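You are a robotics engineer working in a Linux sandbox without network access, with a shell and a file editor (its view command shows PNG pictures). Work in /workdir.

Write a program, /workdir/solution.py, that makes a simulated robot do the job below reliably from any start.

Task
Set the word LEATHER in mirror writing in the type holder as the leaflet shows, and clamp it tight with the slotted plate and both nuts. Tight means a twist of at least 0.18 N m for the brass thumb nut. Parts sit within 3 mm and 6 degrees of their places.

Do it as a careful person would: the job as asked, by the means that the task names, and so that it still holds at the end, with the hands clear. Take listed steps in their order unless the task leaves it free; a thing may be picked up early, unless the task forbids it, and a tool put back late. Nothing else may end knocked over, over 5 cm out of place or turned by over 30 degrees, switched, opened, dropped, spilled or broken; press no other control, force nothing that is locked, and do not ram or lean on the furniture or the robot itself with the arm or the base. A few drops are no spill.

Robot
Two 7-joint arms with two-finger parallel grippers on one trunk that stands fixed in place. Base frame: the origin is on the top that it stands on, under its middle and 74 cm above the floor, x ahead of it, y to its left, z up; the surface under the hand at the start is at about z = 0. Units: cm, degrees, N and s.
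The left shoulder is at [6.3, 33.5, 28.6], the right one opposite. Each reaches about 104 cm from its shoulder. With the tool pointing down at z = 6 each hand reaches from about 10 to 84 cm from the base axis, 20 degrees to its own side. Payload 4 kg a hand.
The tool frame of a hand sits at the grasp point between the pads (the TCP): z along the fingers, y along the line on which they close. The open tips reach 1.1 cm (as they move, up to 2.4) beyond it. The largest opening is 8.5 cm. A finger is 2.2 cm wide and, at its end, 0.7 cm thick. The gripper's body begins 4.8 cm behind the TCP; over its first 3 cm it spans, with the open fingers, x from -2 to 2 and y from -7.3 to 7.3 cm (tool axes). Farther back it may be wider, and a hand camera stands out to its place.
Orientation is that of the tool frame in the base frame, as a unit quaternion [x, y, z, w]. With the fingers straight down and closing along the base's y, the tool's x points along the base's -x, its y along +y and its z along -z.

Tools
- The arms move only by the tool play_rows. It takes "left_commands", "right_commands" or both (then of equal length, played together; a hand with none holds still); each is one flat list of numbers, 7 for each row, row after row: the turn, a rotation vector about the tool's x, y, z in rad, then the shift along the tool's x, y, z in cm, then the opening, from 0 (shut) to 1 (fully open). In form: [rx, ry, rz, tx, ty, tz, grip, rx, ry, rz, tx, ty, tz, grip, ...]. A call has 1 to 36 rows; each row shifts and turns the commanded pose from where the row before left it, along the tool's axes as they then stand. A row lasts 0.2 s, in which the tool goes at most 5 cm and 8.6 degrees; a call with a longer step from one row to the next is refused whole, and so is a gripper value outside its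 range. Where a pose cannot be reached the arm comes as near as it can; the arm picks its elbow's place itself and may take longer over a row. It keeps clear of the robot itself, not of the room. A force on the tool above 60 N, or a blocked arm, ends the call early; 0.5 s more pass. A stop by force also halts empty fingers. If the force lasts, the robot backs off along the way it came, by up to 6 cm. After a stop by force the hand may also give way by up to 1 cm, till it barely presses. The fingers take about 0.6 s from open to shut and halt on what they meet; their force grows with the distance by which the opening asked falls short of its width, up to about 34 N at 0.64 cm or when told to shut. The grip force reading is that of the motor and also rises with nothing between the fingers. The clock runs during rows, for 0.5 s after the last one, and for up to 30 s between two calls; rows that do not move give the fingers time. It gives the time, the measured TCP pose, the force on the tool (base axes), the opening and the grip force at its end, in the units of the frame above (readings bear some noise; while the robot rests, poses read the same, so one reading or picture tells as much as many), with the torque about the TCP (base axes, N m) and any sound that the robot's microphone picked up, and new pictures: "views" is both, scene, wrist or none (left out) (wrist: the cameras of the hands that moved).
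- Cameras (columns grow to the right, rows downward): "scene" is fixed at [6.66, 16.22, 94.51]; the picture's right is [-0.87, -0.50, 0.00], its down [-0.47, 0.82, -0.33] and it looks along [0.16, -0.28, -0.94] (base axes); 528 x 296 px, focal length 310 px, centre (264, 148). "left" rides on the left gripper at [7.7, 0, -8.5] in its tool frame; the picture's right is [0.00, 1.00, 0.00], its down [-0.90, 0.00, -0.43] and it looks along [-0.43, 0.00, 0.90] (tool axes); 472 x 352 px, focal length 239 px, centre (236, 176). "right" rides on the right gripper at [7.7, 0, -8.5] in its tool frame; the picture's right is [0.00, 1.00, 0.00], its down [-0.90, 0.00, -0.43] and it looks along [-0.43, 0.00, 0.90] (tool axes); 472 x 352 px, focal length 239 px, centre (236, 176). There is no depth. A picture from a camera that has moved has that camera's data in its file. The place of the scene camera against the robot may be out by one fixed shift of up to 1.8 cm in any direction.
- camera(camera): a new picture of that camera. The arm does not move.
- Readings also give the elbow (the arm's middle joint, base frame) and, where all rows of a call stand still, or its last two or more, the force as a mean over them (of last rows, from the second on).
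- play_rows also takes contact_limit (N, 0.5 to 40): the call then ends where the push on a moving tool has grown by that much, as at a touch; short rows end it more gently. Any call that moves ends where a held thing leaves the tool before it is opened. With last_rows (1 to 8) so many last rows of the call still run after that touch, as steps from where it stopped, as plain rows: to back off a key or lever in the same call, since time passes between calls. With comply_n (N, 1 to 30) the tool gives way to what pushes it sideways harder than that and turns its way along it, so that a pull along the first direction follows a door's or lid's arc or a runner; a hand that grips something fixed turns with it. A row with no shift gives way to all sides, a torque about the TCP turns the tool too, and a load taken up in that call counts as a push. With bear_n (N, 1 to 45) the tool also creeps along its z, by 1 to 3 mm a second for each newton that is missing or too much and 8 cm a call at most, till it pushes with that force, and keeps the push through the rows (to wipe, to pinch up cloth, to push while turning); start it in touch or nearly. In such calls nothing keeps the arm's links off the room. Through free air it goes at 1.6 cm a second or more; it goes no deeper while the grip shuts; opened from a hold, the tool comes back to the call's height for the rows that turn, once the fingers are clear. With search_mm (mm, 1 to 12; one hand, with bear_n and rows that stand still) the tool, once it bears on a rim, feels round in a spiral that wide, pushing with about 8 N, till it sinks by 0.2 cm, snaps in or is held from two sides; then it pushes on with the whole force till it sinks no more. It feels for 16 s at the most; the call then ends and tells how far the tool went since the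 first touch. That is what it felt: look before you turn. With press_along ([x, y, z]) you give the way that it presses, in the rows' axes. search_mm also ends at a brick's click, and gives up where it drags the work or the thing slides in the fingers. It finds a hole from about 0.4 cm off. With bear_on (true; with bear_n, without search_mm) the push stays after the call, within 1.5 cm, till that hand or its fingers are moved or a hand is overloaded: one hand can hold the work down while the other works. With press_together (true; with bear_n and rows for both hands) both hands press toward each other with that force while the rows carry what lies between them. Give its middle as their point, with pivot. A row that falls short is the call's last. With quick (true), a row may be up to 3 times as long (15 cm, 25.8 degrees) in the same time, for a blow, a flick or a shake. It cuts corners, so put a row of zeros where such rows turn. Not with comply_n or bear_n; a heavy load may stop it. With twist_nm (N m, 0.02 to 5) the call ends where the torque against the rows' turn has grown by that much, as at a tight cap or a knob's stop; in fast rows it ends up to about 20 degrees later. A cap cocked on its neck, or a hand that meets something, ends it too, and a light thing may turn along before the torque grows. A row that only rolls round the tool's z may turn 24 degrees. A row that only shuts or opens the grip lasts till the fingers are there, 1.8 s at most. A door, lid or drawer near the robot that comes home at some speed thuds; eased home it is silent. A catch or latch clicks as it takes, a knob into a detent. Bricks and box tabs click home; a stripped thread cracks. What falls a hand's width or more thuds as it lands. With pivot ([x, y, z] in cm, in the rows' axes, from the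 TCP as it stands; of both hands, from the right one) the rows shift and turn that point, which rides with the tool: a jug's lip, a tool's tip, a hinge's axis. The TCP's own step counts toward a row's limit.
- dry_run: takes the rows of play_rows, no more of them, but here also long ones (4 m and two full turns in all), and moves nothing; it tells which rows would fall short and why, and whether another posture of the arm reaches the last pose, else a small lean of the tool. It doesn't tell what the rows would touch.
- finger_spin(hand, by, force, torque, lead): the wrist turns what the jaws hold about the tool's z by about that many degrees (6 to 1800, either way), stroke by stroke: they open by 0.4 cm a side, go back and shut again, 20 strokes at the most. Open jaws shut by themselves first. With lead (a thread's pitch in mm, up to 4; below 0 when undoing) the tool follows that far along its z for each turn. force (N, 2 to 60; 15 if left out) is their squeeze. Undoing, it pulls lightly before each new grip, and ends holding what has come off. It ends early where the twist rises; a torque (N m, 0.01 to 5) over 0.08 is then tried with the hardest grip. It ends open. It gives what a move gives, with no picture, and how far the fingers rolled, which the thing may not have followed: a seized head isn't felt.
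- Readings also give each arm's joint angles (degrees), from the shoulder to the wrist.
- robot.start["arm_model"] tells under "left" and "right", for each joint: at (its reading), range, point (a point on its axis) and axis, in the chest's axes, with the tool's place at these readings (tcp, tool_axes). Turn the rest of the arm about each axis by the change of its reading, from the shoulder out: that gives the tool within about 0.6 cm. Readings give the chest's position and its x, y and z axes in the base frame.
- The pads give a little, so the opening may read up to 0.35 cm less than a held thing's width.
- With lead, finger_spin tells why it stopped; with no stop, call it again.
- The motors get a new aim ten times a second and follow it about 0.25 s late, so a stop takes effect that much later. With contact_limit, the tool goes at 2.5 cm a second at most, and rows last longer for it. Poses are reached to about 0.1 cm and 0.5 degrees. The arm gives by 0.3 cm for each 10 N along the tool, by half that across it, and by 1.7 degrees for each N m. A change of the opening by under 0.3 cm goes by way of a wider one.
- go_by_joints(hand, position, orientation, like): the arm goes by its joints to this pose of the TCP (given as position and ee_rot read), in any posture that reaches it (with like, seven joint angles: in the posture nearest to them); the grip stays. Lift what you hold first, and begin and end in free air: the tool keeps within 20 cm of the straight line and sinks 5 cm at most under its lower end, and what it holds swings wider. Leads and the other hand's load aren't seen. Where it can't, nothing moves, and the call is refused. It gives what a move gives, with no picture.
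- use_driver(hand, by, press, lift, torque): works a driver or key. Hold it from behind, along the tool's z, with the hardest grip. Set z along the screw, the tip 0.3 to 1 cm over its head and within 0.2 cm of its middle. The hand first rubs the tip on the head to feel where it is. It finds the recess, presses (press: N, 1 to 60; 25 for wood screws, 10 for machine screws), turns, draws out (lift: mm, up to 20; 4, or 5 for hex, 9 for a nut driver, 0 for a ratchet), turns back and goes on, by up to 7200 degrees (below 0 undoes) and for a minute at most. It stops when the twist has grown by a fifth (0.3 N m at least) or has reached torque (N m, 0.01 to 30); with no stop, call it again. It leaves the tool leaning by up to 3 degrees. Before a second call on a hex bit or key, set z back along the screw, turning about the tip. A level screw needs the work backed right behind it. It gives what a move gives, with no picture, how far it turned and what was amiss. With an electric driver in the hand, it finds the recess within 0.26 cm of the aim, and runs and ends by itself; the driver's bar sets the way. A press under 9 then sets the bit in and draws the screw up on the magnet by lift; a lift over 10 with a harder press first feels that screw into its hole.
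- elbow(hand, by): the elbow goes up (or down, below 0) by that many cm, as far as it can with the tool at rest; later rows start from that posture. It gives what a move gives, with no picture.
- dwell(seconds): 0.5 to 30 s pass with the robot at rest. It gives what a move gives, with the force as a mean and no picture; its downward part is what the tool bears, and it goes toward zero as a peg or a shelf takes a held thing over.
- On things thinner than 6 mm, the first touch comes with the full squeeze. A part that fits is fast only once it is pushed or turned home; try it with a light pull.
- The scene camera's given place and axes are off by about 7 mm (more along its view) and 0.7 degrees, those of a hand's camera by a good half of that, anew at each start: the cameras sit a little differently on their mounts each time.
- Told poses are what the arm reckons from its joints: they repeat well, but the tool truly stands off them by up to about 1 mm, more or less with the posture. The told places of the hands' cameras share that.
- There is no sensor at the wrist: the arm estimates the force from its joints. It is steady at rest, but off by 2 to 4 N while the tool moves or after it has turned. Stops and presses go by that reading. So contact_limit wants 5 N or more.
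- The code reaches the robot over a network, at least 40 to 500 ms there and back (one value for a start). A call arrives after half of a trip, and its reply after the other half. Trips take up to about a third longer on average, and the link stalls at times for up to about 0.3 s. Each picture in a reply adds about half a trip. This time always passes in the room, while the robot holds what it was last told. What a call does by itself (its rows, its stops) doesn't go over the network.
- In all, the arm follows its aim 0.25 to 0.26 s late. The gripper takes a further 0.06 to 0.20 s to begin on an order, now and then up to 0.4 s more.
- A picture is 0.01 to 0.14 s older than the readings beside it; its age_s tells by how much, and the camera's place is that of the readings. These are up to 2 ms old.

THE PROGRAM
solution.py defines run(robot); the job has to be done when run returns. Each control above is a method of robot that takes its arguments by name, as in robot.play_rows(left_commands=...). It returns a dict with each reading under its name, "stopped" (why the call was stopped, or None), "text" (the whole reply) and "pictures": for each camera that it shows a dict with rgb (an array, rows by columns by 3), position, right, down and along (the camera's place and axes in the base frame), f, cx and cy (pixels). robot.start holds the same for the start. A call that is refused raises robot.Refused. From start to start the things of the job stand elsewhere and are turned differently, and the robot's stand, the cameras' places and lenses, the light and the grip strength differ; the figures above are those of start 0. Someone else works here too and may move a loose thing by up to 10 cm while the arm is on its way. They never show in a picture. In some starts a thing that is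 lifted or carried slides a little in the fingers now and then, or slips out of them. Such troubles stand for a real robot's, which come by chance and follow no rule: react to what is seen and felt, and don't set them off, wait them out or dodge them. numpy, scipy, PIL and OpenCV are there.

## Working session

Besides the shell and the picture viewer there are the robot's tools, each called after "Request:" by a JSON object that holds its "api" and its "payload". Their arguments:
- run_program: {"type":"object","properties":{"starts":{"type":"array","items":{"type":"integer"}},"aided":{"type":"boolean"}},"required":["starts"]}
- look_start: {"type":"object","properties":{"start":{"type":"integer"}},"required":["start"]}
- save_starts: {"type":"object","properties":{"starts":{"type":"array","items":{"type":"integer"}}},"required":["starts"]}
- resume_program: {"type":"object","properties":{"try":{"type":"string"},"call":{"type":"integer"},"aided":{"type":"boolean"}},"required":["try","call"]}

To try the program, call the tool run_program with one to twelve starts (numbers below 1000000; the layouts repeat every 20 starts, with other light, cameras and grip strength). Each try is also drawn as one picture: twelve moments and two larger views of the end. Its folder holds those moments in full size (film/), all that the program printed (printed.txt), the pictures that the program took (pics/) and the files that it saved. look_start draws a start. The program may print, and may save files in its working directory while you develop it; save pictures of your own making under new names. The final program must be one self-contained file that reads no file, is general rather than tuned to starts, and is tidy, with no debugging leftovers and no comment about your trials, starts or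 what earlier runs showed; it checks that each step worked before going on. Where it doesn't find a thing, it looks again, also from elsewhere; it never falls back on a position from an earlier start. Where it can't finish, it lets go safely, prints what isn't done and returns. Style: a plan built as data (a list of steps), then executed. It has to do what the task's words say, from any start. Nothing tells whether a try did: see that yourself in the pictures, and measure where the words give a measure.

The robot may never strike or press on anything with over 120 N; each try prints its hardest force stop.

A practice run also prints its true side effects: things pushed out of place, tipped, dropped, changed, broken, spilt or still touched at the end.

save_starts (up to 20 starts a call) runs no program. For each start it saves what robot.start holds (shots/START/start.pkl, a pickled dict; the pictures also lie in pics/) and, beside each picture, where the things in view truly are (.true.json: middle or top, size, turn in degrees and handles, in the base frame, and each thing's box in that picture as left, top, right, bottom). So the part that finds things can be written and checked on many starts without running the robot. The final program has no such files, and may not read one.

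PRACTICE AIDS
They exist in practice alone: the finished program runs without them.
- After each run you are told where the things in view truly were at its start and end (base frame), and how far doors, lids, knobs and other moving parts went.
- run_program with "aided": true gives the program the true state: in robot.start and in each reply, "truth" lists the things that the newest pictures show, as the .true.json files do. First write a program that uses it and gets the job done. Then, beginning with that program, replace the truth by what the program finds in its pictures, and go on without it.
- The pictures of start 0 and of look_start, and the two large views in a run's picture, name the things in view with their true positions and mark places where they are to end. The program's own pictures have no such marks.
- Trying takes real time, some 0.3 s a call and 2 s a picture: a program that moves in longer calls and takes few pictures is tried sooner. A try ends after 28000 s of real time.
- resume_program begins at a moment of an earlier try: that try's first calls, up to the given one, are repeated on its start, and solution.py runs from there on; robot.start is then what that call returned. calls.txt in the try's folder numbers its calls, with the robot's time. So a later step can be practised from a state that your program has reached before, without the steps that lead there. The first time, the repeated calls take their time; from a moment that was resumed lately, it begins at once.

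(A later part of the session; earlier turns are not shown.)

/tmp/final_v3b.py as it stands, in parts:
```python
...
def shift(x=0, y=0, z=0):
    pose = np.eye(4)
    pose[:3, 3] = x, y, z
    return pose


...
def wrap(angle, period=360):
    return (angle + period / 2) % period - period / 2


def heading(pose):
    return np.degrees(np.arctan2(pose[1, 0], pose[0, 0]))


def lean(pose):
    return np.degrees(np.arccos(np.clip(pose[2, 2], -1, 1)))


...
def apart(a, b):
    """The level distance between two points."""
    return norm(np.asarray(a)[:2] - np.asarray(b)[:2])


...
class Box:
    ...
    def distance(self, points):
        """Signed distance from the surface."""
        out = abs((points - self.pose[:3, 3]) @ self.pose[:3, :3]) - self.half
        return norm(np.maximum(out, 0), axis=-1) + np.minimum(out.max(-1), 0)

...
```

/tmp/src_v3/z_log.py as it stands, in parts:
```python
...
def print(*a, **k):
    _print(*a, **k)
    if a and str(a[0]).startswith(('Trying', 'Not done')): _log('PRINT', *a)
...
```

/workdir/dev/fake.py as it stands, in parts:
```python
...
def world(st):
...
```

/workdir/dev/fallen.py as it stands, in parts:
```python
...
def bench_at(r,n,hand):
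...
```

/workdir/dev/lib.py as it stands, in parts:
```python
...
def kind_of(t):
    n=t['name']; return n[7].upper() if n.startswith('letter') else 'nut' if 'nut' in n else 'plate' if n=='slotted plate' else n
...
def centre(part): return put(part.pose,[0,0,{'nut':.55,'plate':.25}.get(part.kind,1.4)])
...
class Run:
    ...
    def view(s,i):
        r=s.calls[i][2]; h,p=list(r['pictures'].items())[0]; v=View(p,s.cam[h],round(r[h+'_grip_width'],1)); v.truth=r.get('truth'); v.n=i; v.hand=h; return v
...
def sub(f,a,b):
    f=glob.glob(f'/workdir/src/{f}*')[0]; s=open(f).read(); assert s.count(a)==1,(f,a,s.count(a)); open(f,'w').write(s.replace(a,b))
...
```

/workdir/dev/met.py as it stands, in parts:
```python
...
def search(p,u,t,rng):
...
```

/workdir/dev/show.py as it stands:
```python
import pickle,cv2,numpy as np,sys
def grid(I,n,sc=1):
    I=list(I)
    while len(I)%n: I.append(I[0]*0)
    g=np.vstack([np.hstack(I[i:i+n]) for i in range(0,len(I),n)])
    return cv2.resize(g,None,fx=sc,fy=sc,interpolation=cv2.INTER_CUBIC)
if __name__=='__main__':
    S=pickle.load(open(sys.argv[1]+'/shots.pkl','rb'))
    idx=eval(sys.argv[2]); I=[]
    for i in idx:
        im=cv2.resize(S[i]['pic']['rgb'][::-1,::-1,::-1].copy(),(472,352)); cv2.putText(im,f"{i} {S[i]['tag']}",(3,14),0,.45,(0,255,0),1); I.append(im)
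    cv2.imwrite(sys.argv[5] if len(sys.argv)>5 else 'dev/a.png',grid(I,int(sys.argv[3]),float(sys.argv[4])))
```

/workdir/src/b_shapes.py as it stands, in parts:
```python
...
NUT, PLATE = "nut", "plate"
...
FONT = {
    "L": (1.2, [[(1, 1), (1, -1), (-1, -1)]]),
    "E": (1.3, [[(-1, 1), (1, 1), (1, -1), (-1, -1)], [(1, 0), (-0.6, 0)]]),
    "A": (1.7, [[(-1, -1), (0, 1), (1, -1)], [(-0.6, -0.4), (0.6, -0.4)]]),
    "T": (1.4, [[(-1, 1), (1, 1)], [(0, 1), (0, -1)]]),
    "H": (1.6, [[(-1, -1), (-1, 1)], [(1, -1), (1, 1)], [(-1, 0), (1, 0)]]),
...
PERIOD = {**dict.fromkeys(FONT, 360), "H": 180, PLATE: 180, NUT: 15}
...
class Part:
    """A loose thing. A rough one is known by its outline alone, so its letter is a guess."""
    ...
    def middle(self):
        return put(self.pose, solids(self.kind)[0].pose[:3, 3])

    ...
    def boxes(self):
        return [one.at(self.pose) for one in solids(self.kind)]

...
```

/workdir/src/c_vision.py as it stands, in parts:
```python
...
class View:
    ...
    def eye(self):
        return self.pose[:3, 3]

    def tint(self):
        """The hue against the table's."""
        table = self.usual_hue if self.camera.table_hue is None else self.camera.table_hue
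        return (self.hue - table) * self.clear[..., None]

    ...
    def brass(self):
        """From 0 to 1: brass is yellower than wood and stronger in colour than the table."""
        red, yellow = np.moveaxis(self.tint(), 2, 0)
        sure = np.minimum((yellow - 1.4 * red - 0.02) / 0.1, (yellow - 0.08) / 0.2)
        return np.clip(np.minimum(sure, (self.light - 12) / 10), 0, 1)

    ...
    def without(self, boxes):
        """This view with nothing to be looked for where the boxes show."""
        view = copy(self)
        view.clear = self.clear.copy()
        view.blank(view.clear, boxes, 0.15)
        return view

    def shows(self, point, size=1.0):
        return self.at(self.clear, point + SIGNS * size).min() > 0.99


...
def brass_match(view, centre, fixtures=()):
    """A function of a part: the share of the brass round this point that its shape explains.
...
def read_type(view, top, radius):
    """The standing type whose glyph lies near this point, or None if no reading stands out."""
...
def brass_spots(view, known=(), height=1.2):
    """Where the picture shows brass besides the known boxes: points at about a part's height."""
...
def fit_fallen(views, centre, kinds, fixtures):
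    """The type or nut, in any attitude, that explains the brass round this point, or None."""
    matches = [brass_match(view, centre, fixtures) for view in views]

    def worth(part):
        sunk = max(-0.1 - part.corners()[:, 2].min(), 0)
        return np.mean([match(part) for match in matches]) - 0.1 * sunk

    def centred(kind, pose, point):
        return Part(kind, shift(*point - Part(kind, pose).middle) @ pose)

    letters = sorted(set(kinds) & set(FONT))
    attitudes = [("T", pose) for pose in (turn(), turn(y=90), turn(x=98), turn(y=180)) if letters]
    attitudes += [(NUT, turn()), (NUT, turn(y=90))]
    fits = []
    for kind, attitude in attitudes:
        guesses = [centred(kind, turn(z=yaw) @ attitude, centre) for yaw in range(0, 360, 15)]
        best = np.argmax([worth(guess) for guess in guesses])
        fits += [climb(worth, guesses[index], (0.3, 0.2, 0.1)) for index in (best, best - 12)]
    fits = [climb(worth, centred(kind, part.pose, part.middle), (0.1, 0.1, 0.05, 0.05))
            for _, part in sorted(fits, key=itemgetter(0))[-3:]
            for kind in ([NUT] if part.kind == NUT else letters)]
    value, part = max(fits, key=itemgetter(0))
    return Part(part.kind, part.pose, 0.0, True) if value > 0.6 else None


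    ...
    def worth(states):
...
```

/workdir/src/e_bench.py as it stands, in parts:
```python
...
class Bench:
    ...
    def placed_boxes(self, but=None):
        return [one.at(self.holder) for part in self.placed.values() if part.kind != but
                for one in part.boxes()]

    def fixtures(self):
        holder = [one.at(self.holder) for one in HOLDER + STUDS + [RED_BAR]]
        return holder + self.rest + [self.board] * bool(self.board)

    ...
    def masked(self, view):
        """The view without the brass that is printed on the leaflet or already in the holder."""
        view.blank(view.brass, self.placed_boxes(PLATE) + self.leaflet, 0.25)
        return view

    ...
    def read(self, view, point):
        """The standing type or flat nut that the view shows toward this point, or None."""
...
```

```bash
cd /workdir/dev; nproc; cat > t31.py <<'E'
import os; os.environ['OMP_NUM_THREADS']='1'
from lib import *
from fake import world
from multiprocessing import Pool
R_=[(.02,.1),(.04,.08),(.05,.08),(.06,.08),(.08,.06)]
def job(d):
    r=Run(d); parts,H,B,L,R=world(int(r.name))
    brass=[p for p in parts if p.kind!='plate']
    onb=[p for p in parts if B.distance(np.r_[p.middle[:2],.5])<2.5]
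    out=np.zeros((len(R_),4))
    for i,(n,k,rep) in enumerate(r.calls[:420]):
        if isinstance(rep,dict) and rep.get('pictures') and (i%2 or i<20):
            v=r.view(i)
            if v.camera.table_hue is None or rep[v.hand+'_grip_width']<8: continue
            red,yel=np.moveaxis(v.tint(),2,0)
            for j,(a,b) in enumerate(R_):
                v.brass=np.clip(np.minimum(np.minimum((yel-1.4*red-a)/b,(yel-.08)/.2),(v.light-12)/10),0,1)
                S=brass_spots(v,[x for p in onb for x in p.boxes()])
                out[j,0]+=sum(B.distance(np.r_[s[:2],.5])<-.5 for s in S)
                if i<20:
                    S=brass_spots(v)
                    for p in brass:
                        if v.shows(p.middle,1.5) and (p.middle-v.eye)[2]/norm(p.middle-v.eye)<-.56:
                            out[j,1]+=1; miss=not any(apart(s,p.middle)<2 for s in S); out[j,2+(p.kind=='nut')]+=miss
    return r.name,out
if __name__=='__main__':
    D=[d for d in sorted(glob.glob('/workdir/runs/025_*')+glob.glob('/workdir/runs/01[56]_*'))]
    with Pool(2) as p: res=p.map(job,D,1)
    for n,o in res: print(n,o.T.astype(int).tolist())
    print(sum(o for n,o in res))
E
time python t31.py
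```

```text
2
122 [[0, 0, 0, 0, 0], [58, 58, 58, 58, 58], [0, 1, 1, 1, 1], [0, 0, 0, 0, 0]]
123 [[0, 0, 0, 0, 0], [62, 62, 62, 62, 62], [2, 0, 0, 0, 1], [0, 0, 0, 0, 0]]
124 [[0, 0, 0, 0, 0], [60, 60, 60, 60, 60], [1, 1, 1, 1, 1], [0, 0, 0, 0, 0]]
126 [[0, 0, 0, 0, 0], [56, 56, 56, 56, 56], [0, 0, 0, 0, 0], [0, 0, 0, 0, 0]]
127 [[0, 0, 0, 0, 0], [52, 52, 52, 52, 52], [0, 0, 0, 0, 0], [0, 0, 0, 0, 0]]
128 [[0, 0, 0, 0, 0], [56, 56, 56, 56, 56], [0, 0, 0, 0, 0], [0, 0, 0, 0, 0]]
129 [[0, 0, 0, 0, 0], [67, 67, 67, 67, 67], [0, 0, 0, 1, 2], [0, 0, 0, 0, 0]]
131 [[0, 0, 0, 0, 0], [65, 65, 65, 65, 65], [5, 3, 4, 4, 4], [0, 0, 0, 0, 0]]
132 [[0, 0, 0, 0, 0], [72, 72, 72, 72, 72], [1, 1, 1, 1, 2], [0, 0, 0, 0, 0]]
133 [[0, 0, 0, 0, 0], [62, 62, 62, 62, 62], [1, 1, 1, 2, 2], [0, 0, 0, 0, 0]]
137 [[0, 0, 0, 0, 0], [51, 51, 51, 51, 51], [0, 0, 0, 0, 0], [0, 0, 0, 0, 0]]
138 [[0, 0, 0, 0, 0], [53, 53, 53, 53, 53], [0, 0, 0, 0, 0], [0, 0, 0, 0, 0]]
140 [[0, 0, 0, 0, 0], [52, 52, 52, 52, 52], [0, 0, 0, 0, 0], [0, 0, 0, 0, 0]]
141 [[0, 0, 0, 0, 0], [62, 62, 62, 62, 62], [1, 1, 1, 1, 1], [0, 0, 0, 0, 0]]
145 [[0, 0, 0, 0, 0], [53, 53, 53, 53, 53], [0, 0, 0, 0, 0], [0, 0, 0, 0, 0]]
147 [[0, 0, 0, 0, 0], [53, 53, 53, 53, 53], [1, 0, 0, 0, 0], [0, 0, 0, 0, 0]]
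148 [[0, 0, 0, 0, 0], [63, 63, 63, 63, 63], [1, 1, 1, 1, 1], [0, 0, 0, 0, 0]]
150 [[0, 0, 0, 0, 0], [55, 55, 55, 55, 55], [1, 1, 1, 1, 1], [1, 1, 1, 1, 1]]
154 [[0, 0, 0, 0, 0], [66, 66, 66, 66, 66], [0, 0, 0, 0, 0], [0, 0, 0, 0, 0]]
155 [[0, 0, 0, 0, 0], [62, 62, 62, 62, 62], [1, 1, 1, 1, 1], [0, 0, 0, 0, 0]]
156 [[0, 0, 0, 0, 0], [58, 58, 58, 58, 58], [1, 1, 1, 1, 1], [0, 0, 0, 0, 0]]
157 [[0, 0, 0, 0, 0], [43, 43, 43, 43, 43], [0, 0, 1, 1, 1], [0, 0, 0, 0, 0]]
158 [[0, 0, 0, 0, 0], [51, 51, 51, 51, 51], [1, 1, 1, 2, 2], [0, 0, 0, 0, 0]]
159 [[0, 0, 0, 0, 0], [66, 66, 66, 66, 66], [1, 1, 0, 0, 0], [0, 0, 0, 0, 0]]
242 [[0, 0, 0, 0, 0], [59, 59, 59, 59, 59], [0, 0, 0, 0, 0], [0, 0, 0, 0, 0]]
243 [[0, 0, 0, 0, 0], [60, 60, 60, 60, 60], [0, 0, 0, 0, 2], [0, 0, 0, 0, 0]]
244 [[0, 0, 0, 0, 0], [62, 62, 62, 62, 62], [3, 3, 3, 3, 1], [0, 0, 0, 0, 0]]
246 [[0, 0, 0, 0, 0], [58, 58, 58, 58, 58], [0, 0, 0, 0, 0], [0, 0, 0, 0, 0]]
247 [[0, 0, 0, 0, 0], [53, 53, 53, 53, 53], [0, 0, 0, 1, 1], [0, 0, 0, 0, 0]]
248 [[0, 0, 0, 0, 0], [57, 57, 57, 57, 57], [0, 0, 1, 2, 3], [0, 0, 0, 0, 0]]
252 [[0, 0, 0, 0, 0], [72, 72, 72, 72, 72], [0, 1, 1, 1, 2], [0, 0, 0, 0, 0]]
253 [[0, 0, 0, 0, 0], [64, 64, 64, 64, 64], [0, 0, 0, 0, 0], [0, 0, 0, 0, 0]]
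257 [[0, 0, 0, 0, 0], [50, 50, 50, 50, 50], [1, 1, 2, 3, 3], [0, 0, 0, 0, 0]]
258 [[0, 0, 0, 0, 0], [51, 51, 51, 51, 51], [0, 0, 0, 0, 2], [0, 0, 0, 0, 0]]
259 [[0, 0, 0, 0, 0], [64, 64, 64, 64, 64], [1, 1, 1, 0, 0], [0, 0, 0, 0, 0]]
267 [[0, 0, 0, 0, 0], [52, 52, 52, 52, 52], [1, 1, 1, 1, 1], [0, 0, 0, 0, 0]]
[[   0. 2100.   24.    1.]
 [   0. 2100.   21.    1.]
 [   0. 2100.   24.    1.]
 [   0. 2100.   29.    1.]
 [   0. 2100.   36.    1.]]
real	0m19.788s
user	0m36.679s
sys	0m1.671s
```

```bash
cd /workdir/dev; sed -i 's/\.5\])<-\.5 for/.5])<-.3 for/' t31.py; python t31.py | awk '!/\[\[0, 0, 0, 0, 0\]/'
```

```text
123 [[59, 12, 0, 0, 0], [62, 62, 62, 62, 62], [2, 0, 0, 0, 1], [0, 0, 0, 0, 0]]
124 [[5, 0, 0, 0, 0], [60, 60, 60, 60, 60], [1, 1, 1, 1, 1], [0, 0, 0, 0, 0]]
128 [[37, 11, 0, 0, 0], [56, 56, 56, 56, 56], [0, 0, 0, 0, 0], [0, 0, 0, 0, 0]]
131 [[37, 9, 0, 0, 0], [65, 65, 65, 65, 65], [5, 3, 4, 4, 4], [0, 0, 0, 0, 0]]
133 [[25, 4, 0, 0, 0], [62, 62, 62, 62, 62], [1, 1, 1, 2, 2], [0, 0, 0, 0, 0]]
137 [[2, 0, 0, 0, 0], [51, 51, 51, 51, 51], [0, 0, 0, 0, 0], [0, 0, 0, 0, 0]]
140 [[10, 0, 0, 0, 0], [52, 52, 52, 52, 52], [0, 0, 0, 0, 0], [0, 0, 0, 0, 0]]
147 [[9, 0, 0, 0, 0], [53, 53, 53, 53, 53], [1, 0, 0, 0, 0], [0, 0, 0, 0, 0]]
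148 [[27, 7, 0, 0, 0], [63, 63, 63, 63, 63], [1, 1, 1, 1, 1], [0, 0, 0, 0, 0]]
150 [[30, 2, 1, 0, 0], [55, 55, 55, 55, 55], [1, 1, 1, 1, 1], [1, 1, 1, 1, 1]]
155 [[11, 1, 0, 0, 0], [62, 62, 62, 62, 62], [1, 1, 1, 1, 1], [0, 0, 0, 0, 0]]
157 [[1, 0, 0, 0, 0], [43, 43, 43, 43, 43], [0, 0, 1, 1, 1], [0, 0, 0, 0, 0]]
158 [[16, 1, 0, 0, 0], [51, 51, 51, 51, 51], [1, 1, 1, 2, 2], [0, 0, 0, 0, 0]]
242 [[1, 0, 0, 0, 0], [59, 59, 59, 59, 59], [0, 0, 0, 0, 0], [0, 0, 0, 0, 0]]
243 [[12, 1, 0, 0, 0], [60, 60, 60, 60, 60], [0, 0, 0, 0, 2], [0, 0, 0, 0, 0]]
244 [[5, 0, 0, 0, 0], [62, 62, 62, 62, 62], [3, 3, 3, 3, 1], [0, 0, 0, 0, 0]]
246 [[6, 0, 0, 0, 0], [58, 58, 58, 58, 58], [0, 0, 0, 0, 0], [0, 0, 0, 0, 0]]
247 [[8, 1, 0, 0, 0], [53, 53, 53, 53, 53], [0, 0, 0, 1, 1], [0, 0, 0, 0, 0]]
248 [[6, 0, 0, 0, 0], [57, 57, 57, 57, 57], [0, 0, 1, 2, 3], [0, 0, 0, 0, 0]]
252 [[184, 69, 12, 0, 0], [72, 72, 72, 72, 72], [0, 1, 1, 1, 2], [0, 0, 0, 0, 0]]
253 [[1, 1, 0, 0, 0], [64, 64, 64, 64, 64], [0, 0, 0, 0, 0], [0, 0, 0, 0, 0]]
257 [[6, 0, 0, 0, 0], [50, 50, 50, 50, 50], [1, 1, 2, 3, 3], [0, 0, 0, 0, 0]]
258 [[7, 1, 0, 0, 0], [51, 51, 51, 51, 51], [0, 0, 0, 0, 2], [0, 0, 0, 0, 0]]
[[ 505. 2100.   24.    1.]
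 [ 120. 2100.   21.    1.]
 [  13. 2100.   24.    1.]
 [   0. 2100.   29.    1.]
 [   0. 2100.   36.    1.]]
```

```bash
cd /workdir/dev; cat fallen.py; grep -c fit_fallen ../runs/0*/log.txt | grep -v ':0'
```

```text
from lib import *
import re
class R0:
    class Refused(Exception): pass
    def __init__(s,st): s.start=st
def bench_at(r,n,hand):
    b=Bench(R0(r.start)); 
    if hand=='right': b.arm,b.idle=b.idle,b.arm
    b.holder=r.holder[hand]; b.arm.reply=r.calls[n-1][2]
    for l in r.log:
        if not l.strip() or not l.split()[0].isdigit() or int(l.split()[0])>n: continue
        m=re.search(r'find_board .*-> Box<(\S+) (\S+) \S+ y(\S+?)[ >]',l)
        if m: b.board=BOARD.at(flat(float(m[1]),float(m[2]),0,float(m[3])))
        m=re.search(r'in_seat +Seat\((\S+) (\S+)\).*-> \S+<',l)
        if m:
            s=min((s for s in SEATS if s.kind==m[1]),key=lambda s:abs(s.x-float(m[2]))); b.placed[s]=Part(s.kind,s.pose())
    b.overviews=[r.view(i) for i,c in enumerate(r.calls[:24]) if not isinstance(c[2],str) and c[2]['pictures']]
    return b
if __name__=='__main__':
  ims=[]
  for r in runs(sys.argv[1]):
    for l in r.log:
        m=re.search(r'(\d+) +fit_fallen \[(.*?)\] (\[.*?\]) \[(.*?)\]',l)
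        if not m or (r.name=='128' and int(m[1])>460): continue
        V=[r.view(int(x[1:])) for x in m[2].split()]; c=np.array(eval(m[3])); b=bench_at(r,int(m[1]),V[0].hand)
        V=[b.masked(v).without(b.placed_boxes(PLATE)) for v in V]; t0=time.time()
        p=fit_fallen(V,c,m[4].split(),b.fixtures()); t1=time.time()
        try: a,g,goal,d=plan_move(b,p,next(s for s in SEATS if s not in b.placed)); pl=(a.hand,round(lean(p.pose@g.tool@DOWN)),float(g.width),float(round(g.cost,1)),'->',round(lean(goal)),round(lean(goal@g.tool@DOWN)))
        except Trouble as e: pl=e
        t=min(V[0].truth,key=lambda t:apart(t['centre'],c)) if V[0].truth else dict(centre=c,tilt=0)
        print(r.name,m[1],p.kind,centre(p)-t['centre'],round(lean(p.pose)),t['tilt'],round(t1-t0,1),pl,round(time.time()-t1,1))
        ims+=[crop(v,c,36,2.5,f'{r.name} {v.n}',[p]) for v in V[:2]]
  sheet(ims,8)
../runs/012_start102/log.txt:1
../runs/012_start104/log.txt:2
../runs/012_start112/log.txt:1
../runs/015_start122/log.txt:2
../runs/015_start123/log.txt:1
../runs/015_start124/log.txt:1
../runs/015_start128/log.txt:12
../runs/015_start129/log.txt:2
../runs/015_start131/log.txt:1
../runs/015_start137/log.txt:8
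../runs/025_start244/log.txt:1
../runs/025_start252/log.txt:9
../runs/025_start257/log.txt:5
../runs/025_start267/log.txt:1
```

```bash
cd /workdir/dev; cat > t32.py <<'E'
import os; os.environ['OMP_NUM_THREADS']='1'
from lib import *
from fallen import bench_at
import re
from multiprocessing import Pool
R_=[(.02,.1),(.06,.07),(.06,.08)]
def job(d):
    r=Run(d); out=[]
    for l in r.log:
        m=re.search(r'(\d+) +fit_fallen \[(.*?)\] (\[.*?\]) \[(.*?)\]',l)
        if not m or (r.name=='128' and int(m[1])>460): continue
        row=[]
        for a,bb in R_:
            V=[r.view(int(x[1:])) for x in m[2].split()]; c=np.array(eval(m[3])); b=bench_at(r,int(m[1]),V[0].hand)
            for v in V:
                red,yel=np.moveaxis(v.tint(),2,0); v.brass=np.clip(np.minimum(np.minimum((yel-1.4*red-a)/bb,(yel-.08)/.2),(v.light-12)/10),0,1)
            V=[b.masked(v).without(b.placed_boxes(PLATE)) for v in V]
            p=fit_fallen(V,c,m[4].split(),b.fixtures())
            t=min(V[0].truth,key=lambda t:apart(t['centre'],c)) if V[0].truth else dict(centre=c,tilt=-1,name='')
            row.append(None if p is None else f"{p.kind} {centre(p)-t['centre']} {lean(p.pose):.0f} {np.mean([brass_match(v,c,b.fixtures())(p) for v in V]):.2f}")
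        out.append((r.name,m[1],t['name'][:9],t['tilt'],*row))
    return out
if __name__=='__main__':
    D=[d for d in sorted(glob.glob('/workdir/runs/025_*')+glob.glob('/workdir/runs/015_*')) if 'fit_fallen' in open(d+'/log.txt').read()]
    with Pool(2) as p:
        for o in p.map(job,D,1):
            for x in o: print(*x,sep=' | ')
E
time python t32.py
```

```text
122 | 273 | letter r  | 90 | R [-0.08 -0.08 -0.01] 89 0.93 | R [-0.08 -0.04 -0.05] 91 0.93 | R [-0.08 -0.04 -0.05] 91 0.93
122 | 298 | letter r  | 90 | R [-0.05 -0.   -0.01] 89 0.95 | R [-0.05 -0.   -0.01] 87 0.94 | R [-0.05 -0.   -0.01] 89 0.93
123 | 231 | letter e  | 90 | E [ 0.02 -0.08  0.  ] 90 0.92 | E [-0.03 -0.08 -0.06] 89 0.91 | E [-0.03 -0.08 -0.06] 89 0.91
124 | 40 | letter e  | 90 | E [ 0.16 -0.02  0.  ] 90 0.94 | L [ 0.16 -0.01  0.05] 90 0.94 | L [ 0.16 -0.01  0.  ] 90 0.94
128 | 374 | brass thu | 90 | nut [ 0.11 -0.09  0.01] 92 0.92 | nut [ 0.16 -0.14  0.01] 92 0.91 | nut [ 0.16 -0.14  0.01] 92 0.91
128 | 404 | brass thu | 90 | nut [ 0.01  0.01 -0.01] 88 0.95 | nut [ 0.    0.01 -0.  ] 90 0.94 | nut [ 0.    0.01 -0.  ] 90 0.94
128 | 429 | brass thu | 90 | nut [ 0.14 -0.02  0.05] 91 0.95 | nut [ 0.14 -0.02  0.05] 91 0.94 | nut [ 0.14 -0.02  0.05] 91 0.93
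128 | 456 | brass thu | 90 | nut [ 0.04 -0.12  0.05] 90 0.96 | nut [-0.01 -0.17  0.05] 91 0.94 | nut [-0.01 -0.17  0.05] 91 0.94
129 | 140 | letter t  | 99 | E [-0.04 -0.02  0.02] 95 0.93 | E [ 0.01 -0.03  0.11] 92 0.92 | E [ 0.01 -0.03  0.11] 92 0.92
129 | 182 | letter t  | 99 | T [0.1  0.   0.02] 94 0.94 | E [ 0.05  0.   -0.02] 97 0.93 | E [0.09 0.01 0.02] 93 0.93
131 | 70 | letter l  | 90 | L [0.15 0.   0.08] 86 0.93 | L [0.14 0.   0.07] 84 0.92 | L [0.14 0.   0.07] 84 0.92
137 | 296 | letter r  | 90 | R [-0.1  -0.13  0.09] 87 0.95 | R [-0.1  -0.13  0.08] 87 0.95 | R [-0.1  -0.13  0.08] 87 0.95
137 | 306 | letter r  | 90 | R [-0.1  -0.13  0.1 ] 90 0.95 | R [-0.1  -0.18  0.14] 87 0.95 | R [-0.1  -0.17  0.13] 85 0.95
137 | 316 | letter r  | 90 | R [-0.05 -0.18  0.19] 89 0.95 | R [-0.1  -0.17  0.14] 87 0.95 | R [-0.1  -0.18  0.18] 85 0.95
137 | 328 | letter r  | 90 | R [-0.1  -0.13  0.09] 87 0.94 | R [-0.1  -0.13  0.08] 86 0.94 | R [-0.1  -0.13  0.08] 86 0.94
137 | 350 | letter r  | 90 | R [-0.06 -0.08 -0.01] 89 0.90 | R [-0.06 -0.12 -0.04] 91 0.89 | R [-0.06 -0.12 -0.1 ] 90 0.89
137 | 372 | letter r  | 90 | R [-0.06 -0.16 -0.05] 90 0.89 | R [-0.06 -0.13 -0.1 ] 90 0.89 | R [-0.06 -0.13 -0.1 ] 90 0.89
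137 | 394 | letter r  | 90 | R [-0.06 -0.18 -0.03] 94 0.88 | R [-0.06 -0.18 -0.03] 94 0.88 | R [-0.06 -0.17 -0.03] 94 0.88
137 | 421 | letter r  | 90 | R [-0.05 -0.05 -0.01] 89 0.93 | R [-0.04 -0.1  -0.1 ] 91 0.92 | R [-0.04 -0.1  -0.1 ] 91 0.92
244 | 115 | letter e  | 90 | E [ 0.06  0.03 -0.  ] 90 0.94 | E [ 0.06  0.03 -0.  ] 90 0.94 | E [ 0.06  0.03 -0.  ] 90 0.94
252 | 194 | type boar | 0 | None | None | None
252 | 310 | type boar | 0 | E [-3.05  2.27  0.1 ] 90 1.00 | E [-3.05  2.27  0.1 ] 90 1.00 | E [-3.05  2.27  0.1 ] 90 1.00
252 | 324 | type boar | 0 | None | None | None
252 | 344 | type boar | 0 | None | None | None
252 | 362 | type boar | 0 | None | None | None
252 | 390 | type boar | 0 | None | None | None
252 | 404 | letter v  | 0 | E [ 4.14 -5.36 -1.4 ] 90 1.00 | E [ 4.14 -5.36 -1.4 ] 90 1.00 | E [ 4.14 -5.36 -1.4 ] 90 1.00
252 | 414 | letter v  | 0 | E [ 3.9  -5.05 -0.97] 98 1.00 | E [ 3.9  -5.05 -0.97] 98 1.00 | E [ 3.9  -5.05 -0.97] 98 1.00
252 | 438 | letter v  | 0 | None | None | None
257 | 239 | letter h  | 90 | E [0.27 0.02 0.09] 88 0.93 | E [0.27 0.02 0.09] 87 0.93 | E [0.27 0.02 0.09] 87 0.93
257 | 274 | letter h  | 90 | E [ 0.21 -0.04 -0.06] 87 0.94 | E [ 0.21 -0.08 -0.12] 85 0.93 | E [ 0.21 -0.08 -0.12] 85 0.93
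257 | 299 | letter h  | 90 | E [ 0.33 -0.04 -0.05] 91 0.94 | E [ 0.33 -0.04 -0.05] 90 0.93 | E [ 0.33 -0.04 -0.05] 89 0.93
257 | 475 | letter r  | 99 | R [ 0.13  0.03 -0.07] 98 0.92 | R [ 0.13  0.03 -0.07] 97 0.92 | R [ 0.13  0.04 -0.02] 96 0.91
257 | 506 | letter r  | 99 | R [ 0.18 -0.04 -0.12] 98 0.95 | R [ 0.18 -0.04 -0.12] 98 0.93 | R [ 0.18 -0.04 -0.12] 98 0.93
267 | 145 | letter t  | 90 | E [ 0.01 -0.19  0.07] 84 0.94 | E [-0.05 -0.19  0.03] 86 0.93 | E [-0.05 -0.19  0.02] 83 0.93
real	0m48.528s
user	1m28.242s
sys	0m0.799s
```

```bash
cd /workdir/dev; cat > t33.py <<'E'
from lib import *
sub('c_','(yellow - 1.4 * red - 0.02) / 0.1,','(yellow - 1.4 * red - 0.06) / 0.07,')
sub('c_','''    return Part(part.kind, part.pose, 0.0, True) if value > 0.6 else None
''','''    elsewhere = worth(Part(part.kind, shift(9) @ part.pose))
    return Part(part.kind, part.pose, 0.0, True) if value > max(0.6, elsewhere + 0.1) else None
''')
E
python t33.py; sed -i 's/^R_=.*/R_=[(.06,.07)]/' t32.py t31.py; sed -i 's/{np.mean(\[brass_match(v,c,b.fixtures())(p) for v in V\]):.2f}/{np.mean([brass_match(v,c,b.fixtures())(p) for v in V]):.2f} {np.mean([brass_match(v,c,b.fixtures())(Part(p.kind,shift(9)@p.pose)) for v in V]):.2f}/' t32.py; python t32.py; python t31.py | awk '!/\[\[0\]/'; ls t*.py | xargs grep -l read_type
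```

```text
122 | 273 | letter r  | 90 | R [-0.08 -0.04 -0.05] 91 0.93 0.26
122 | 298 | letter r  | 90 | R [-0.05 -0.   -0.01] 87 0.94 0.24
123 | 231 | letter e  | 90 | E [-0.03 -0.08 -0.06] 89 0.91 0.34
124 | 40 | letter e  | 90 | L [ 0.16 -0.01  0.05] 90 0.94 0.26
128 | 374 | brass thu | 90 | nut [ 0.16 -0.14  0.01] 92 0.91 0.40
128 | 404 | brass thu | 90 | nut [ 0.    0.01 -0.  ] 90 0.94 0.40
128 | 429 | brass thu | 90 | nut [ 0.14 -0.02  0.05] 91 0.94 0.39
128 | 456 | brass thu | 90 | nut [-0.01 -0.17  0.05] 91 0.94 0.38
129 | 140 | letter t  | 99 | E [ 0.01 -0.03  0.11] 92 0.92 0.32
129 | 182 | letter t  | 99 | E [ 0.05  0.   -0.02] 97 0.93 0.29
131 | 70 | letter l  | 90 | L [0.14 0.   0.07] 84 0.92 0.33
137 | 296 | letter r  | 90 | R [-0.1  -0.13  0.08] 87 0.95 0.22
137 | 306 | letter r  | 90 | R [-0.1  -0.18  0.14] 87 0.95 0.24
137 | 316 | letter r  | 90 | R [-0.1  -0.17  0.14] 87 0.95 0.24
137 | 328 | letter r  | 90 | R [-0.1  -0.13  0.08] 86 0.94 0.23
137 | 350 | letter r  | 90 | R [-0.06 -0.12 -0.04] 91 0.89 0.32
137 | 372 | letter r  | 90 | R [-0.06 -0.13 -0.1 ] 90 0.89 0.32
137 | 394 | letter r  | 90 | R [-0.06 -0.18 -0.03] 94 0.88 0.33
137 | 421 | letter r  | 90 | R [-0.04 -0.1  -0.1 ] 91 0.92 0.26
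244 | 115 | letter e  | 90 | E [ 0.06  0.03 -0.  ] 90 0.94 0.27
252 | 194 | type boar | 0 | None
252 | 310 | type boar | 0 | None
252 | 324 | type boar | 0 | None
252 | 344 | type boar | 0 | None
252 | 362 | type boar | 0 | None
252 | 390 | type boar | 0 | None
252 | 404 | letter v  | 0 | None
252 | 414 | letter v  | 0 | None
252 | 438 | letter v  | 0 | None
257 | 239 | letter h  | 90 | E [0.27 0.02 0.09] 87 0.93 0.28
257 | 274 | letter h  | 90 | E [ 0.21 -0.08 -0.12] 85 0.93 0.29
257 | 299 | letter h  | 90 | E [ 0.33 -0.04 -0.05] 90 0.93 0.30
257 | 475 | letter r  | 99 | R [ 0.13  0.03 -0.07] 97 0.92 0.31
257 | 506 | letter r  | 99 | R [ 0.18 -0.04 -0.12] 98 0.93 0.27
267 | 145 | letter t  | 90 | E [-0.05 -0.19  0.03] 86 0.93 0.25
252 [[2], [72], [1], [0]]
[[   2. 2100.   26.    1.]]
t10.py
t14.py
t8.py
```

```bash
cd /workdir/dev; cat > t33.py <<'E'
import os; os.environ['OMP_NUM_THREADS']='1'
from lib import *
from multiprocessing import Pool
cv2.setNumThreads(1)
R_=[(.02,.1),(.06,.07)]
def job(d):
    r=Run(d); out=np.zeros((2,3),int); bad=[]
    for i,(n,k,rep) in enumerate(r.calls[:330]):
        if isinstance(rep,dict) and rep.get('pictures') and rep.get('truth') and i%5==0:
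            v=r.view(i)
            if v.camera.table_hue is None or rep[v.hand+'_grip_width']<8: continue
            red,yel=np.moveaxis(v.tint(),2,0)
            for t in v.truth:
                k=kind_of(t); c=np.array(t['centre'],float)
                if k not in FONT or t['tilt']>2 or c[2]>2.5 or not v.shows(c,1.3) or norm(c-v.eye)>min(30,1.35*v.eye[2]): continue
                for j,(a,b) in enumerate(R_):
                    v.brass=np.clip(np.minimum(np.minimum((yel-1.4*red-a)/b,(yel-.08)/.2),(v.light-12)/10),0,1)
                    p=read_type(v,c+(.3,.2,1.4),1.4)
                    ok=p and p.kind==k and abs(wrap(heading(p.pose)-t['yaw'],PERIOD[k]))<15
                    out[j,0 if ok else 1 if not p else 2]+=1
                    if p and not ok: bad.append((i,j,k,p.kind))
    return r.name,out,bad
if __name__=='__main__':
    D=[d for d in sorted(glob.glob('/workdir/runs/025_*')+glob.glob('/workdir/runs/01[56]_*'))]
    with Pool(2) as p: res=p.map(job,D,1)
    print([(n,b) for n,o,b in res if b]); print(sum(o for n,o,b in res))
E
time python t33.py
```

```text
[]
[[670   0   0]
 [670   0   0]]
real	1m27.391s
user	2m50.559s
sys	0m1.202s
```

```bash
cd /workdir/dev; awk 'length>100' ../src/[a-y]*.py; (python fake.py "range(0,10)" > /tmp/fa.txt 2>&1 &) ; python fake.py "range(10,20)" > /tmp/fb.txt 2>&1; sleep 25; cat /tmp/fa.txt /tmp/fb.txt
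```

```text
== 0
LEATHER is set and clamped.
sim 1006 real 39 calls 423 pics 107 grabs 10 hits 1
== 1
LEATHER is set and clamped.
sim 1015 real 39 calls 443 pics 108 grabs 11 hits 1
== 2
LEATHER is set and clamped.
sim 1019 real 43 calls 448 pics 111 grabs 12 hits 0
== 3
LEATHER is set and clamped.
sim 937 real 35 calls 408 pics 103 grabs 11 hits 1
== 4
LEATHER is set and clamped.
sim 976 real 40 calls 426 pics 107 grabs 11 hits 1
== 5
LEATHER is set and clamped.
sim 976 real 37 calls 412 pics 105 grabs 10 hits 1
== 6
LEATHER is set and clamped.
sim 1032 real 35 calls 440 pics 106 grabs 11 hits 1
== 7
LEATHER is set and clamped.
sim 1054 real 46 calls 446 pics 112 grabs 11 hits 1
== 8
LEATHER is set and clamped.
sim 1008 real 40 calls 433 pics 106 grabs 11 hits 1
== 9
LEATHER is set and clamped.
sim 951 real 41 calls 418 pics 106 grabs 11 hits 1
== 10
LEATHER is set and clamped.
sim 1023 real 41 calls 430 pics 109 grabs 10 hits 1
== 11
LEATHER is set and clamped.
sim 961 real 39 calls 420 pics 106 grabs 11 hits 1
== 12
Trying to set the H type: the fingers did not close on the H
LEATHER is set and clamped.
sim 1102 real 48 calls 506 pics 118 grabs 15 hits 0
== 13
LEATHER is set and clamped.
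sim 989 real 34 calls 419 pics 105 grabs 10 hits 1
== 14
LEATHER is set and clamped.
sim 1019 real 43 calls 439 pics 108 grabs 11 hits 1
== 15
LEATHER is set and clamped.
sim 979 real 35 calls 417 pics 105 grabs 10 hits 1
== 16
LEATHER is set and clamped.
sim 1020 real 35 calls 423 pics 105 grabs 10 hits 1
== 17
LEATHER is set and clamped.
sim 1141 real 49 calls 494 pics 118 grabs 13 hits 1
== 18
Trying to set the R type: the left arm has no clear way
LEATHER is set and clamped.
sim 1235 real 54 calls 526 pics 118 grabs 14 hits 1
== 19
LEATHER is set and clamped.
sim 1006 real 41 calls 448 pics 112 grabs 11 hits 1
```

```bash
cd /workdir/dev; grep -n -B14 -A14 "no clear way" /tmp/fake18.txt | cut -c1-230 | head -60
```

```text
109-231 plan_move  E<32.03 -15.45 0.00 y-120.9> Seat(E -2.77) -> [right Grasp(<-0.60 0.00 3.57 y0.0v> w1.8 o3.4 c0.98) <-2.77 0.00 1.60 y0.0> True] (0.3s)
110-231 > pick  E<32.03 -15.45 0.00 y-120.9> Grasp(<-0.60 0.00 3.57 y0.0v> w1.8 o3.4 c0.98)
111-238 load V237 E<0.59 0.00 3.58 y-0.0v> at <32.00 -15.49 -0.02 y-120.7> moved 0.01
112-239 > insert  Seat(E -2.77) <-2.77 0.00 1.60 y0.0>
113-239  route  [32.3, -15.0, 5.6] [20.0, 8.2, 5.2] -> [[25.0, -3.5, 0.0], [25.0, 8.5, 0.0]] (0.1s)
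114-245  load V244 E<0.55 0.00 3.65 y-0.0v> at <19.99 7.58 5.50 y-89.8> moved 0.08
115-245  holder [V244] <20.01 4.48 -0.00 y-89.8>
116-247  play_rows {'contact_limit': 6} [20.0, 7.8, 5.1] [0.0, 0.0, 0.0] 1.80 [the force on the tool changed]
117-255  settled  [V252 V254] E<20.00 7.25 1.60 y-89.8> -> E<20.00 7.25 1.57 y-89.7> (0.1s)
118-255 examine  E<20.00 7.25 1.60 y-89.8> -> E<20.00 7.25 1.57 y-89.7> (0.4s)
119-255  holder [V252 V254] <20.01 4.50 -0.00 y-89.9>
120-255  settled  [V252 V254] E<20.00 7.27 1.60 y-89.9> -> E<20.00 7.25 1.57 y-89.7> (0.1s)
121-255 in_seat  Seat(E -2.77) [V252 V254] -> E<-2.74 0.00 1.57 y0.2> (0.1s)
122-255 STEP set the R type t 485
123:268  TROUBLE examine the left arm has no clear way (1.4s)
124:268 PRINT Trying to set the R type: the left arm has no clear way
125-279  settled  [V275 V278] R<6.59 7.66 -0.04 y-38.1> -> R<6.61 7.70 0.00 y-37.9> (0.1s)
126-279 examine  R<6.43 7.81 -0.27 y-37.5> -> R<6.61 7.70 0.00 y-37.9> (0.9s)
127-279 plan_move  R<6.61 7.70 0.00 y-37.9> Seat(R -4.29) -> [right Grasp(<-0.00 0.00 3.58 y90.0v> w1.5 o3.1 c0.63) <12.00 4.47 0.00 y-17.9> False] (1.4s)
128-279 > pick  R<6.61 7.70 0.00 y-37.9> Grasp(<-0.00 0.00 3.58 y90.0v> w1.5 o3.1 c0.63)
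129-286 > set_down  <12.00 4.47 0.00 y-17.9>
130-286  route  [6.6, 7.7, 5.6] [12.0, 4.5, 3.6] -> [] (0.1s)
131-290  play_rows {'contact_limit': 6} [12.0, 4.5, 3.6] [0.0, 0.0, 0.0] 1.50 [the force on the tool changed]
132-299  settled  [V296 V298] R<12.00 4.47 0.00 y-17.9> -> R<12.00 4.46 0.00 y-17.7> (0.1s)
133-299  settled  [V296 V298] R<12.01 4.45 -0.09 y-17.7> -> R<12.00 4.46 0.00 y-17.7> (0.1s)
134-299 examine  R<12.00 4.47 0.00 y-17.9> -> R<12.00 4.46 0.00 y-17.7> (0.6s)
135-299 plan_move  R<12.00 4.46 0.00 y-17.7> Seat(R -4.29) -> [right Grasp(<-0.50 0.00 3.57 y0.0v> w1.8 o3.4 c0.89) <-4.29 0.00 1.60 y0.0> True] (0.7s)
136-299 > pick  R<12.00 4.46 0.00 y-17.7> Grasp(<-0.50 0.00 3.57 y0.0v> w1.8 o3.4 c0.89)
137-306 load V305 R<0.51 0.01 3.58 y-0.0v> at <12.05 4.43 -0.01 y-17.6> moved 0.01
138-307 > insert  Seat(R -4.29) <-4.29 0.00 1.60 y0.0>
```

```bash
cd /workdir/dev; cat resume.py; (python fake.py "[0,3,6,9,12,17]" "[('drop',2),('drop',7),('drop','nut')]" > /tmp/fa.txt 2>&1 &) ; python fake.py "[2,4,8,11,14,19]" "[('drop',1),('drop',5),('drop','plate'),('move',8)]" > /tmp/fb.txt 2>&1; sleep 45; cat /tmp/fa.txt /tmp/fb.txt
```

```text
"""resume.py START N_PLACED FIRST_STEP LAST_STEP: dev build that picks the job up midway."""
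import sys,pickle,base64,subprocess
st,n,a,b=map(int,sys.argv[1:5]); S=pickle.load(open(f'/workdir/shots/{st}/start.pkl','rb')); S.pop('truth',None)
for p in S['pictures'].values(): p.pop('rgb')
open('/tmp/hook.py','w').write(f'''
import base64
_S = pickle.loads(base64.b64decode({base64.b64encode(pickle.dumps(S))!r}))
_init = Bench.__init__
def _new(b, robot):
    now, robot.start = robot.start, _S
    _init(b, robot)
    for arm in (b.arm, b.idle): arm.reply = now; arm.aim = arm.measured(); arm.opening = max(arm.width, .5)
    if b.arm.aim[2, 3] > b.idle.aim[2, 3]: b.arm, b.idle = b.idle, b.arm
Bench.__init__ = _new
_wrap(Bench, 'calibrate', lambda r, b, *a: b.placed or b.placed.update({{s: Part(s.kind, s.pose()) for s in SEATS[:{n}]}}))
find_holder = lambda view: flat({sys.argv[5]}, 0, -90)
PLAN[:] = PLAN[1:2] + PLAN[{a}:{b}]
''')
subprocess.run('sh /workdir/dev/build.sh /tmp/hook.py',shell=True)
== 0
Trying to set the E type: the E slipped out of the fingers
Trying to set the T type: the T slipped out of the fingers
Trying to start the right nut: the nut slipped out of the fingers
LEATHER is set and clamped.
sim 1464 real 84 calls 698 pics 162 grabs 19 hits 3
== 3
Trying to set the E type: the E slipped out of the fingers
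Trying to set the A type: the A slipped out of the fingers
Trying to start the right nut: the nut slipped out of the fingers
LEATHER is set and clamped.
sim 1444 real 77 calls 705 pics 164 grabs 20 hits 1
== 6
Trying to set the E type: the E slipped out of the fingers
Trying to set the H type: the H slipped out of the fingers
Trying to start the right nut: the nut slipped out of the fingers
LEATHER is set and clamped.
sim 1383 real 67 calls 657 pics 161 grabs 18 hits 2
== 9
Trying to set the E type: the E slipped out of the fingers
Trying to set the H type: the H slipped out of the fingers
Trying to set the H type: the fingers did not close on the nut
Trying to start the right nut: the nut slipped out of the fingers
LEATHER is set and clamped.
sim 1483 real 92 calls 752 pics 184 grabs 22 hits 2
== 12
Trying to set the E type: the E slipped out of the fingers
Trying to set the T type: the T slipped out of the fingers
Trying to set the H type: the fingers did not close on the H
Trying to start the right nut: the nut slipped out of the fingers
LEATHER is set and clamped.
sim 1434 real 117 calls 696 pics 161 grabs 21 hits 1
== 2
Trying to set the L type: the L slipped out of the fingers
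Trying to set the E type: the E slipped out of the fingers
Trying to set the T type: the T is no longer where it was
Trying to lay on the slotted plate: the plate slipped out of the fingers
LEATHER is set and clamped.
sim 1384 real 76 calls 702 pics 174 grabs 20 hits 0
== 4
Trying to set the L type: the E slipped out of the fingers
Trying to set the E type: the E slipped out of the fingers
Trying to lay on the slotted plate: the plate slipped out of the fingers
LEATHER is set and clamped.
sim 1439 real 81 calls 689 pics 166 grabs 19 hits 2
== 8
Trying to set the L type: the L slipped out of the fingers
Trying to set the A type: the A slipped out of the fingers
Trying to set the A type: the A is no longer where it was
Trying to lay on the slotted plate: the plate slipped out of the fingers
LEATHER is set and clamped.
sim 1352 real 77 calls 649 pics 161 grabs 18 hits 2
== 11
Trying to set the L type: the L slipped out of the fingers
Trying to set the A type: the A slipped out of the fingers
Trying to set the H type: the H is no longer where it was
Trying to lay on the slotted plate: the plate slipped out of the fingers
LEATHER is set and clamped.
sim 1224 real 73 calls 588 pics 148 grabs 16 hits 3
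== 14
Trying to set the L type: the L slipped out of the fingers
Trying to set the L type: the fingers met something beside the L
Trying to set the A type: the A slipped out of the fingers
Trying to set the H type: the H is no longer where it was
Trying to lay on the slotted plate: the plate slipped out of the fingers
LEATHER is set and clamped.
sim 1282 real 70 calls 619 pics 153 grabs 16 hits 2
== 19
Trying to set the L type: the L slipped out of the fingers
Trying to set the L type: there is no way to take hold of the L
Trying to set the L type: there is no way to take hold of the L
Trying to set the L type: there is no way to take hold of the L
Trying to set the L type: there is no way to take hold of the L
Trying to set the L type: there is no way to take hold of the L
Not done: set the L type; set the E type; set the A type; set the T type; set the H type; set the E type; set the R type; proofread the word; lay on the slotted plate; start the right nut; start the left nut; tighten the left nut; tighten the right nut; try the left nut again; see that both nuts are down; proofread the clamped word
sim 241 real 32 calls 134 pics 51 grabs 1 hits 0
```

```bash
cd /workdir/dev; cat /tmp/fa.txt | tail -8; head -50 /tmp/fake19.txt | cut -c1-420
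```

```text
sim 1483 real 92 calls 752 pics 184 grabs 22 hits 2
== 12
Trying to set the E type: the E slipped out of the fingers
Trying to set the T type: the T slipped out of the fingers
Trying to set the H type: the fingers did not close on the H
Trying to start the right nut: the nut slipped out of the fingers
LEATHER is set and clamped.
sim 1434 real 117 calls 696 pics 161 grabs 21 hits 1
  0 STEP raise both arms t 0.00
  2 STEP survey the table t 8
 17 find_leaflet [V6 V8 V14 V16] -> [Box<59.42 5.79 12.88 y-91.5 t59.3>[22.13 15.75  1.7 ]] (0.4s)
 17 find_holder V6 -> <30.02 4.97 0.00 y-90.3> (0.9s)
 27 calibrated left <30.00 4.50 0.00 y-90.0> [-0.1, 0.3, 0.1] [-0.1, 0.2, -0.4]
 27 find_leaflet [V6 V8 V14 V16 V18 V20 V22 V24 V26] -> [Box<59.33 5.89 13.01 y-90.8 t60.1>[22.03 15.75  1.7 ]] (0.9s)
 27 find_board V22 [30.0, 4.5, 0.0] -> Box<41.50 4.52 0.50 y90.0>[11.2  5.   0.5] (0.2s)
 27 stock [?<16.92 14.60 0.00 y0.0> ?<40.86 -10.03 0.00 y0.0> ?<42.79 -16.21 0.00 y0.0> ?<35.99 -17.06 0.00 y0.0> ?<29.40 -21.88 0.00 y0.0> plate<35.10 24.73 1.31 y4.1> ?<47.56 30.45 0.00 y0.0> E<34.90 0.31 -0.06 y-16.9> V<38.82 0.11 0.52 y-90.0> A<21.64 0.61 -0.16 y-80.2> M<44.22 6.71 0.54 y-90.0> R<34.23 9.98 -0.18 y-30.8>]
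 27 STEP set the L type t 73
 31  settled  [V28 V30] nut<40.89 -10.29 0.06 y-0.0> -> nut<40.90 -10.30 0.00 y-0.0> (0.0s)
 31 examine  ?<40.86 -10.03 0.00 y0.0> -> nut<40.90 -10.30 0.00 y-0.0> (0.4s)
 35  settled  [V32 V34] H<29.41 -22.12 -0.09 y30.0> -> H<29.40 -22.11 0.00 y30.1> (0.1s)
 35 examine  ?<29.40 -21.88 0.00 y0.0> -> H<29.40 -22.11 0.00 y30.1> (0.6s)
 53  calibrated right <30.01 4.51 0.00 y-89.9> [0.1, -0.2, 0.2] [0.1, -0.2, 0.1]
 57  settled  [V54 V56] E<16.78 14.47 -0.16 y135.2> -> E<16.80 14.50 0.00 y135.1> (0.1s)
 57 examine  ?<16.92 14.60 0.00 y0.0> -> E<16.80 14.50 0.00 y135.1> (1.9s)
 65  settled  [V62 V64] L<47.55 30.76 -0.18 y-23.1> -> L<47.59 30.80 0.00 y-23.3> (0.1s)
 65 examine  ?<47.56 30.45 0.00 y0.0> -> L<47.59 30.80 0.00 y-23.3> (1.1s)
 65 plan_move  L<47.59 30.80 0.00 y-23.3> Seat(L 4.53) -> [left Grasp(<-0.65 0.00 3.57 y0.0v> w1.8 o3.4 c1.03) <4.53 0.00 1.60 y0.0> True] (0.1s)
 65 > pick  L<47.59 30.80 0.00 y-23.3> Grasp(<-0.65 0.00 3.57 y0.0v> w1.8 o3.4 c1.03)
 72 load V71 L<0.65 -0.01 3.57 y0.0v> at <47.62 30.80 -0.01 y-23.2> moved 0.01
 73 > insert  Seat(L 4.53) <4.53 0.00 1.60 y0.0>
 73  route  [47.0, 31.1, 5.6] [30.0, 0.9, 5.2] -> [[39.0, 8.5, 0.0]] (0.1s)
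 74  EVENT L<33.02 12.77 0.60 y-17.1 t90.0>
 74  go_by_joints {'hand': 'left'} [39.0, 9.2, 7.4] [0.0, 0.0, 0.0] 0 [the held thing left the tool]
 75  TROUBLE insert the L slipped out of the fingers (0.2s)
 75 PRINT Trying to set the L type: the L slipped out of the fingers
 82 stock [plate<35.10 24.73 1.31 y4.1> E<34.90 0.31 -0.06 y-16.9> V<38.82 0.11 0.52 y-90.0> A<21.64 0.61 -0.16 y-80.2> M<44.22 6.71 0.54 y-90.0> R<34.23 9.98 -0.18 y-30.8> nut<40.90 -10.30 0.00 y-0.0> T<42.79 -16.58 -0.15 y-68.0> H<29.40 -22.11 0.00 y30.1> nut<36.00 -17.41 0.04 y-0.0> E<16.80 14.50 0.00 y135.1> ?<34.29 12.68 0.00 y0.0>]
 92  fit_fallen [V83 V85 V87 V89 V91] [34.2, 12.5, 1.1] [L E A T H E R plate nut nut]  -> L<33.00 12.78 0.61 y137.3 t91.7> (1.2s)
 92 examine  ?<34.29 12.68 0.00 y0.0> -> L<33.00 12.78 0.61 y137.3 t91.7> (3.1s)
 92 plan_move  L<33.00 12.78 0.61 y137.3 t91.7> Seat(L 4.53) -> None (1.1s)
 92 PRINT Trying to set the L type: there is no way to take hold of the L
102  fit_fallen [V93 V95 V97 V99 V101] [34.2, 12.5, 1.1] [L E A T H E R plate nut nut]  -> L<33.01 12.78 0.62 y-172.0 t91.4> (1.1s)
102 examine  L<33.00 12.78 0.61 y137.3 t91.7> -> L<33.01 12.78 0.62 y-172.0 t91.4> (3.0s)
102 plan_move  L<33.01 12.78 0.62 y-172.0 t91.4> Seat(L 4.53) -> None (1.4s)
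102 PRINT Trying to set the L type: there is no way to take hold of the L
112  fit_fallen [V103 V105 V107 V109 V111] [34.2, 12.5, 1.1] [L E A T H E R plate nut nut]  -> L<33.00 12.79 0.64 y140.4 t91.8> (1.1s)
112 examine  L<33.01 12.78 0.62 y-172.0 t91.4> -> L<33.00 12.79 0.64 y140.4 t91.8> (2.9s)
112 plan_move  L<33.00 12.79 0.64 y140.4 t91.8> Seat(L 4.53) -> None (1.2s)
112 PRINT Trying to set the L type: there is no way to take hold of the L
122  fit_fallen [V113 V115 V117 V119 V121] [34.2, 12.5, 1.1] [L E A T H E R plate nut nut]  -> L<33.00 12.79 0.65 y140.4 t91.8> (1.1s)
122 examine  L<33.00 12.79 0.64 y140.4 t91.8> -> L<33.00 12.79 0.65 y140.4 t91.8> (3.0s)
122 plan_move  L<33.00 12.79 0.65 y140.4 t91.8> Seat(L 4.53) -> None (1.4s)
122 PRINT Trying to set the L type: there is no way to take hold of the L
132  fit_fallen [V123 V125 V127 V129 V131] [34.2, 12.5, 1.1] [L E A T H E R plate nut nut]  -> L<33.00 12.79 0.66 y156.9 t93.2> (0.9s)
132 examine  L<33.00 12.79 0.65 y140.4 t91.8> -> L<33.00 12.79 0.66 y156.9 t93.2> (2.5s)
132 plan_move  L<33.00 12.79 0.66 y156.9 t93.2> Seat(L 4.53) -> None (1.1s)
132 PRINT Trying to set the L type: there is no way to take hold of the L
132 STEP take the hands clear t 237
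134 PRINT Not done: set the L type; set the E type; set the A type; set the T type; set the H type; set the E type; set the R type; proofread the word; lay on the slotted plate; start the right nut; start the left nut; tighten the left nut; tighten the right nut; try the left nut again; see that both nuts are down; proofread the clamped word
```

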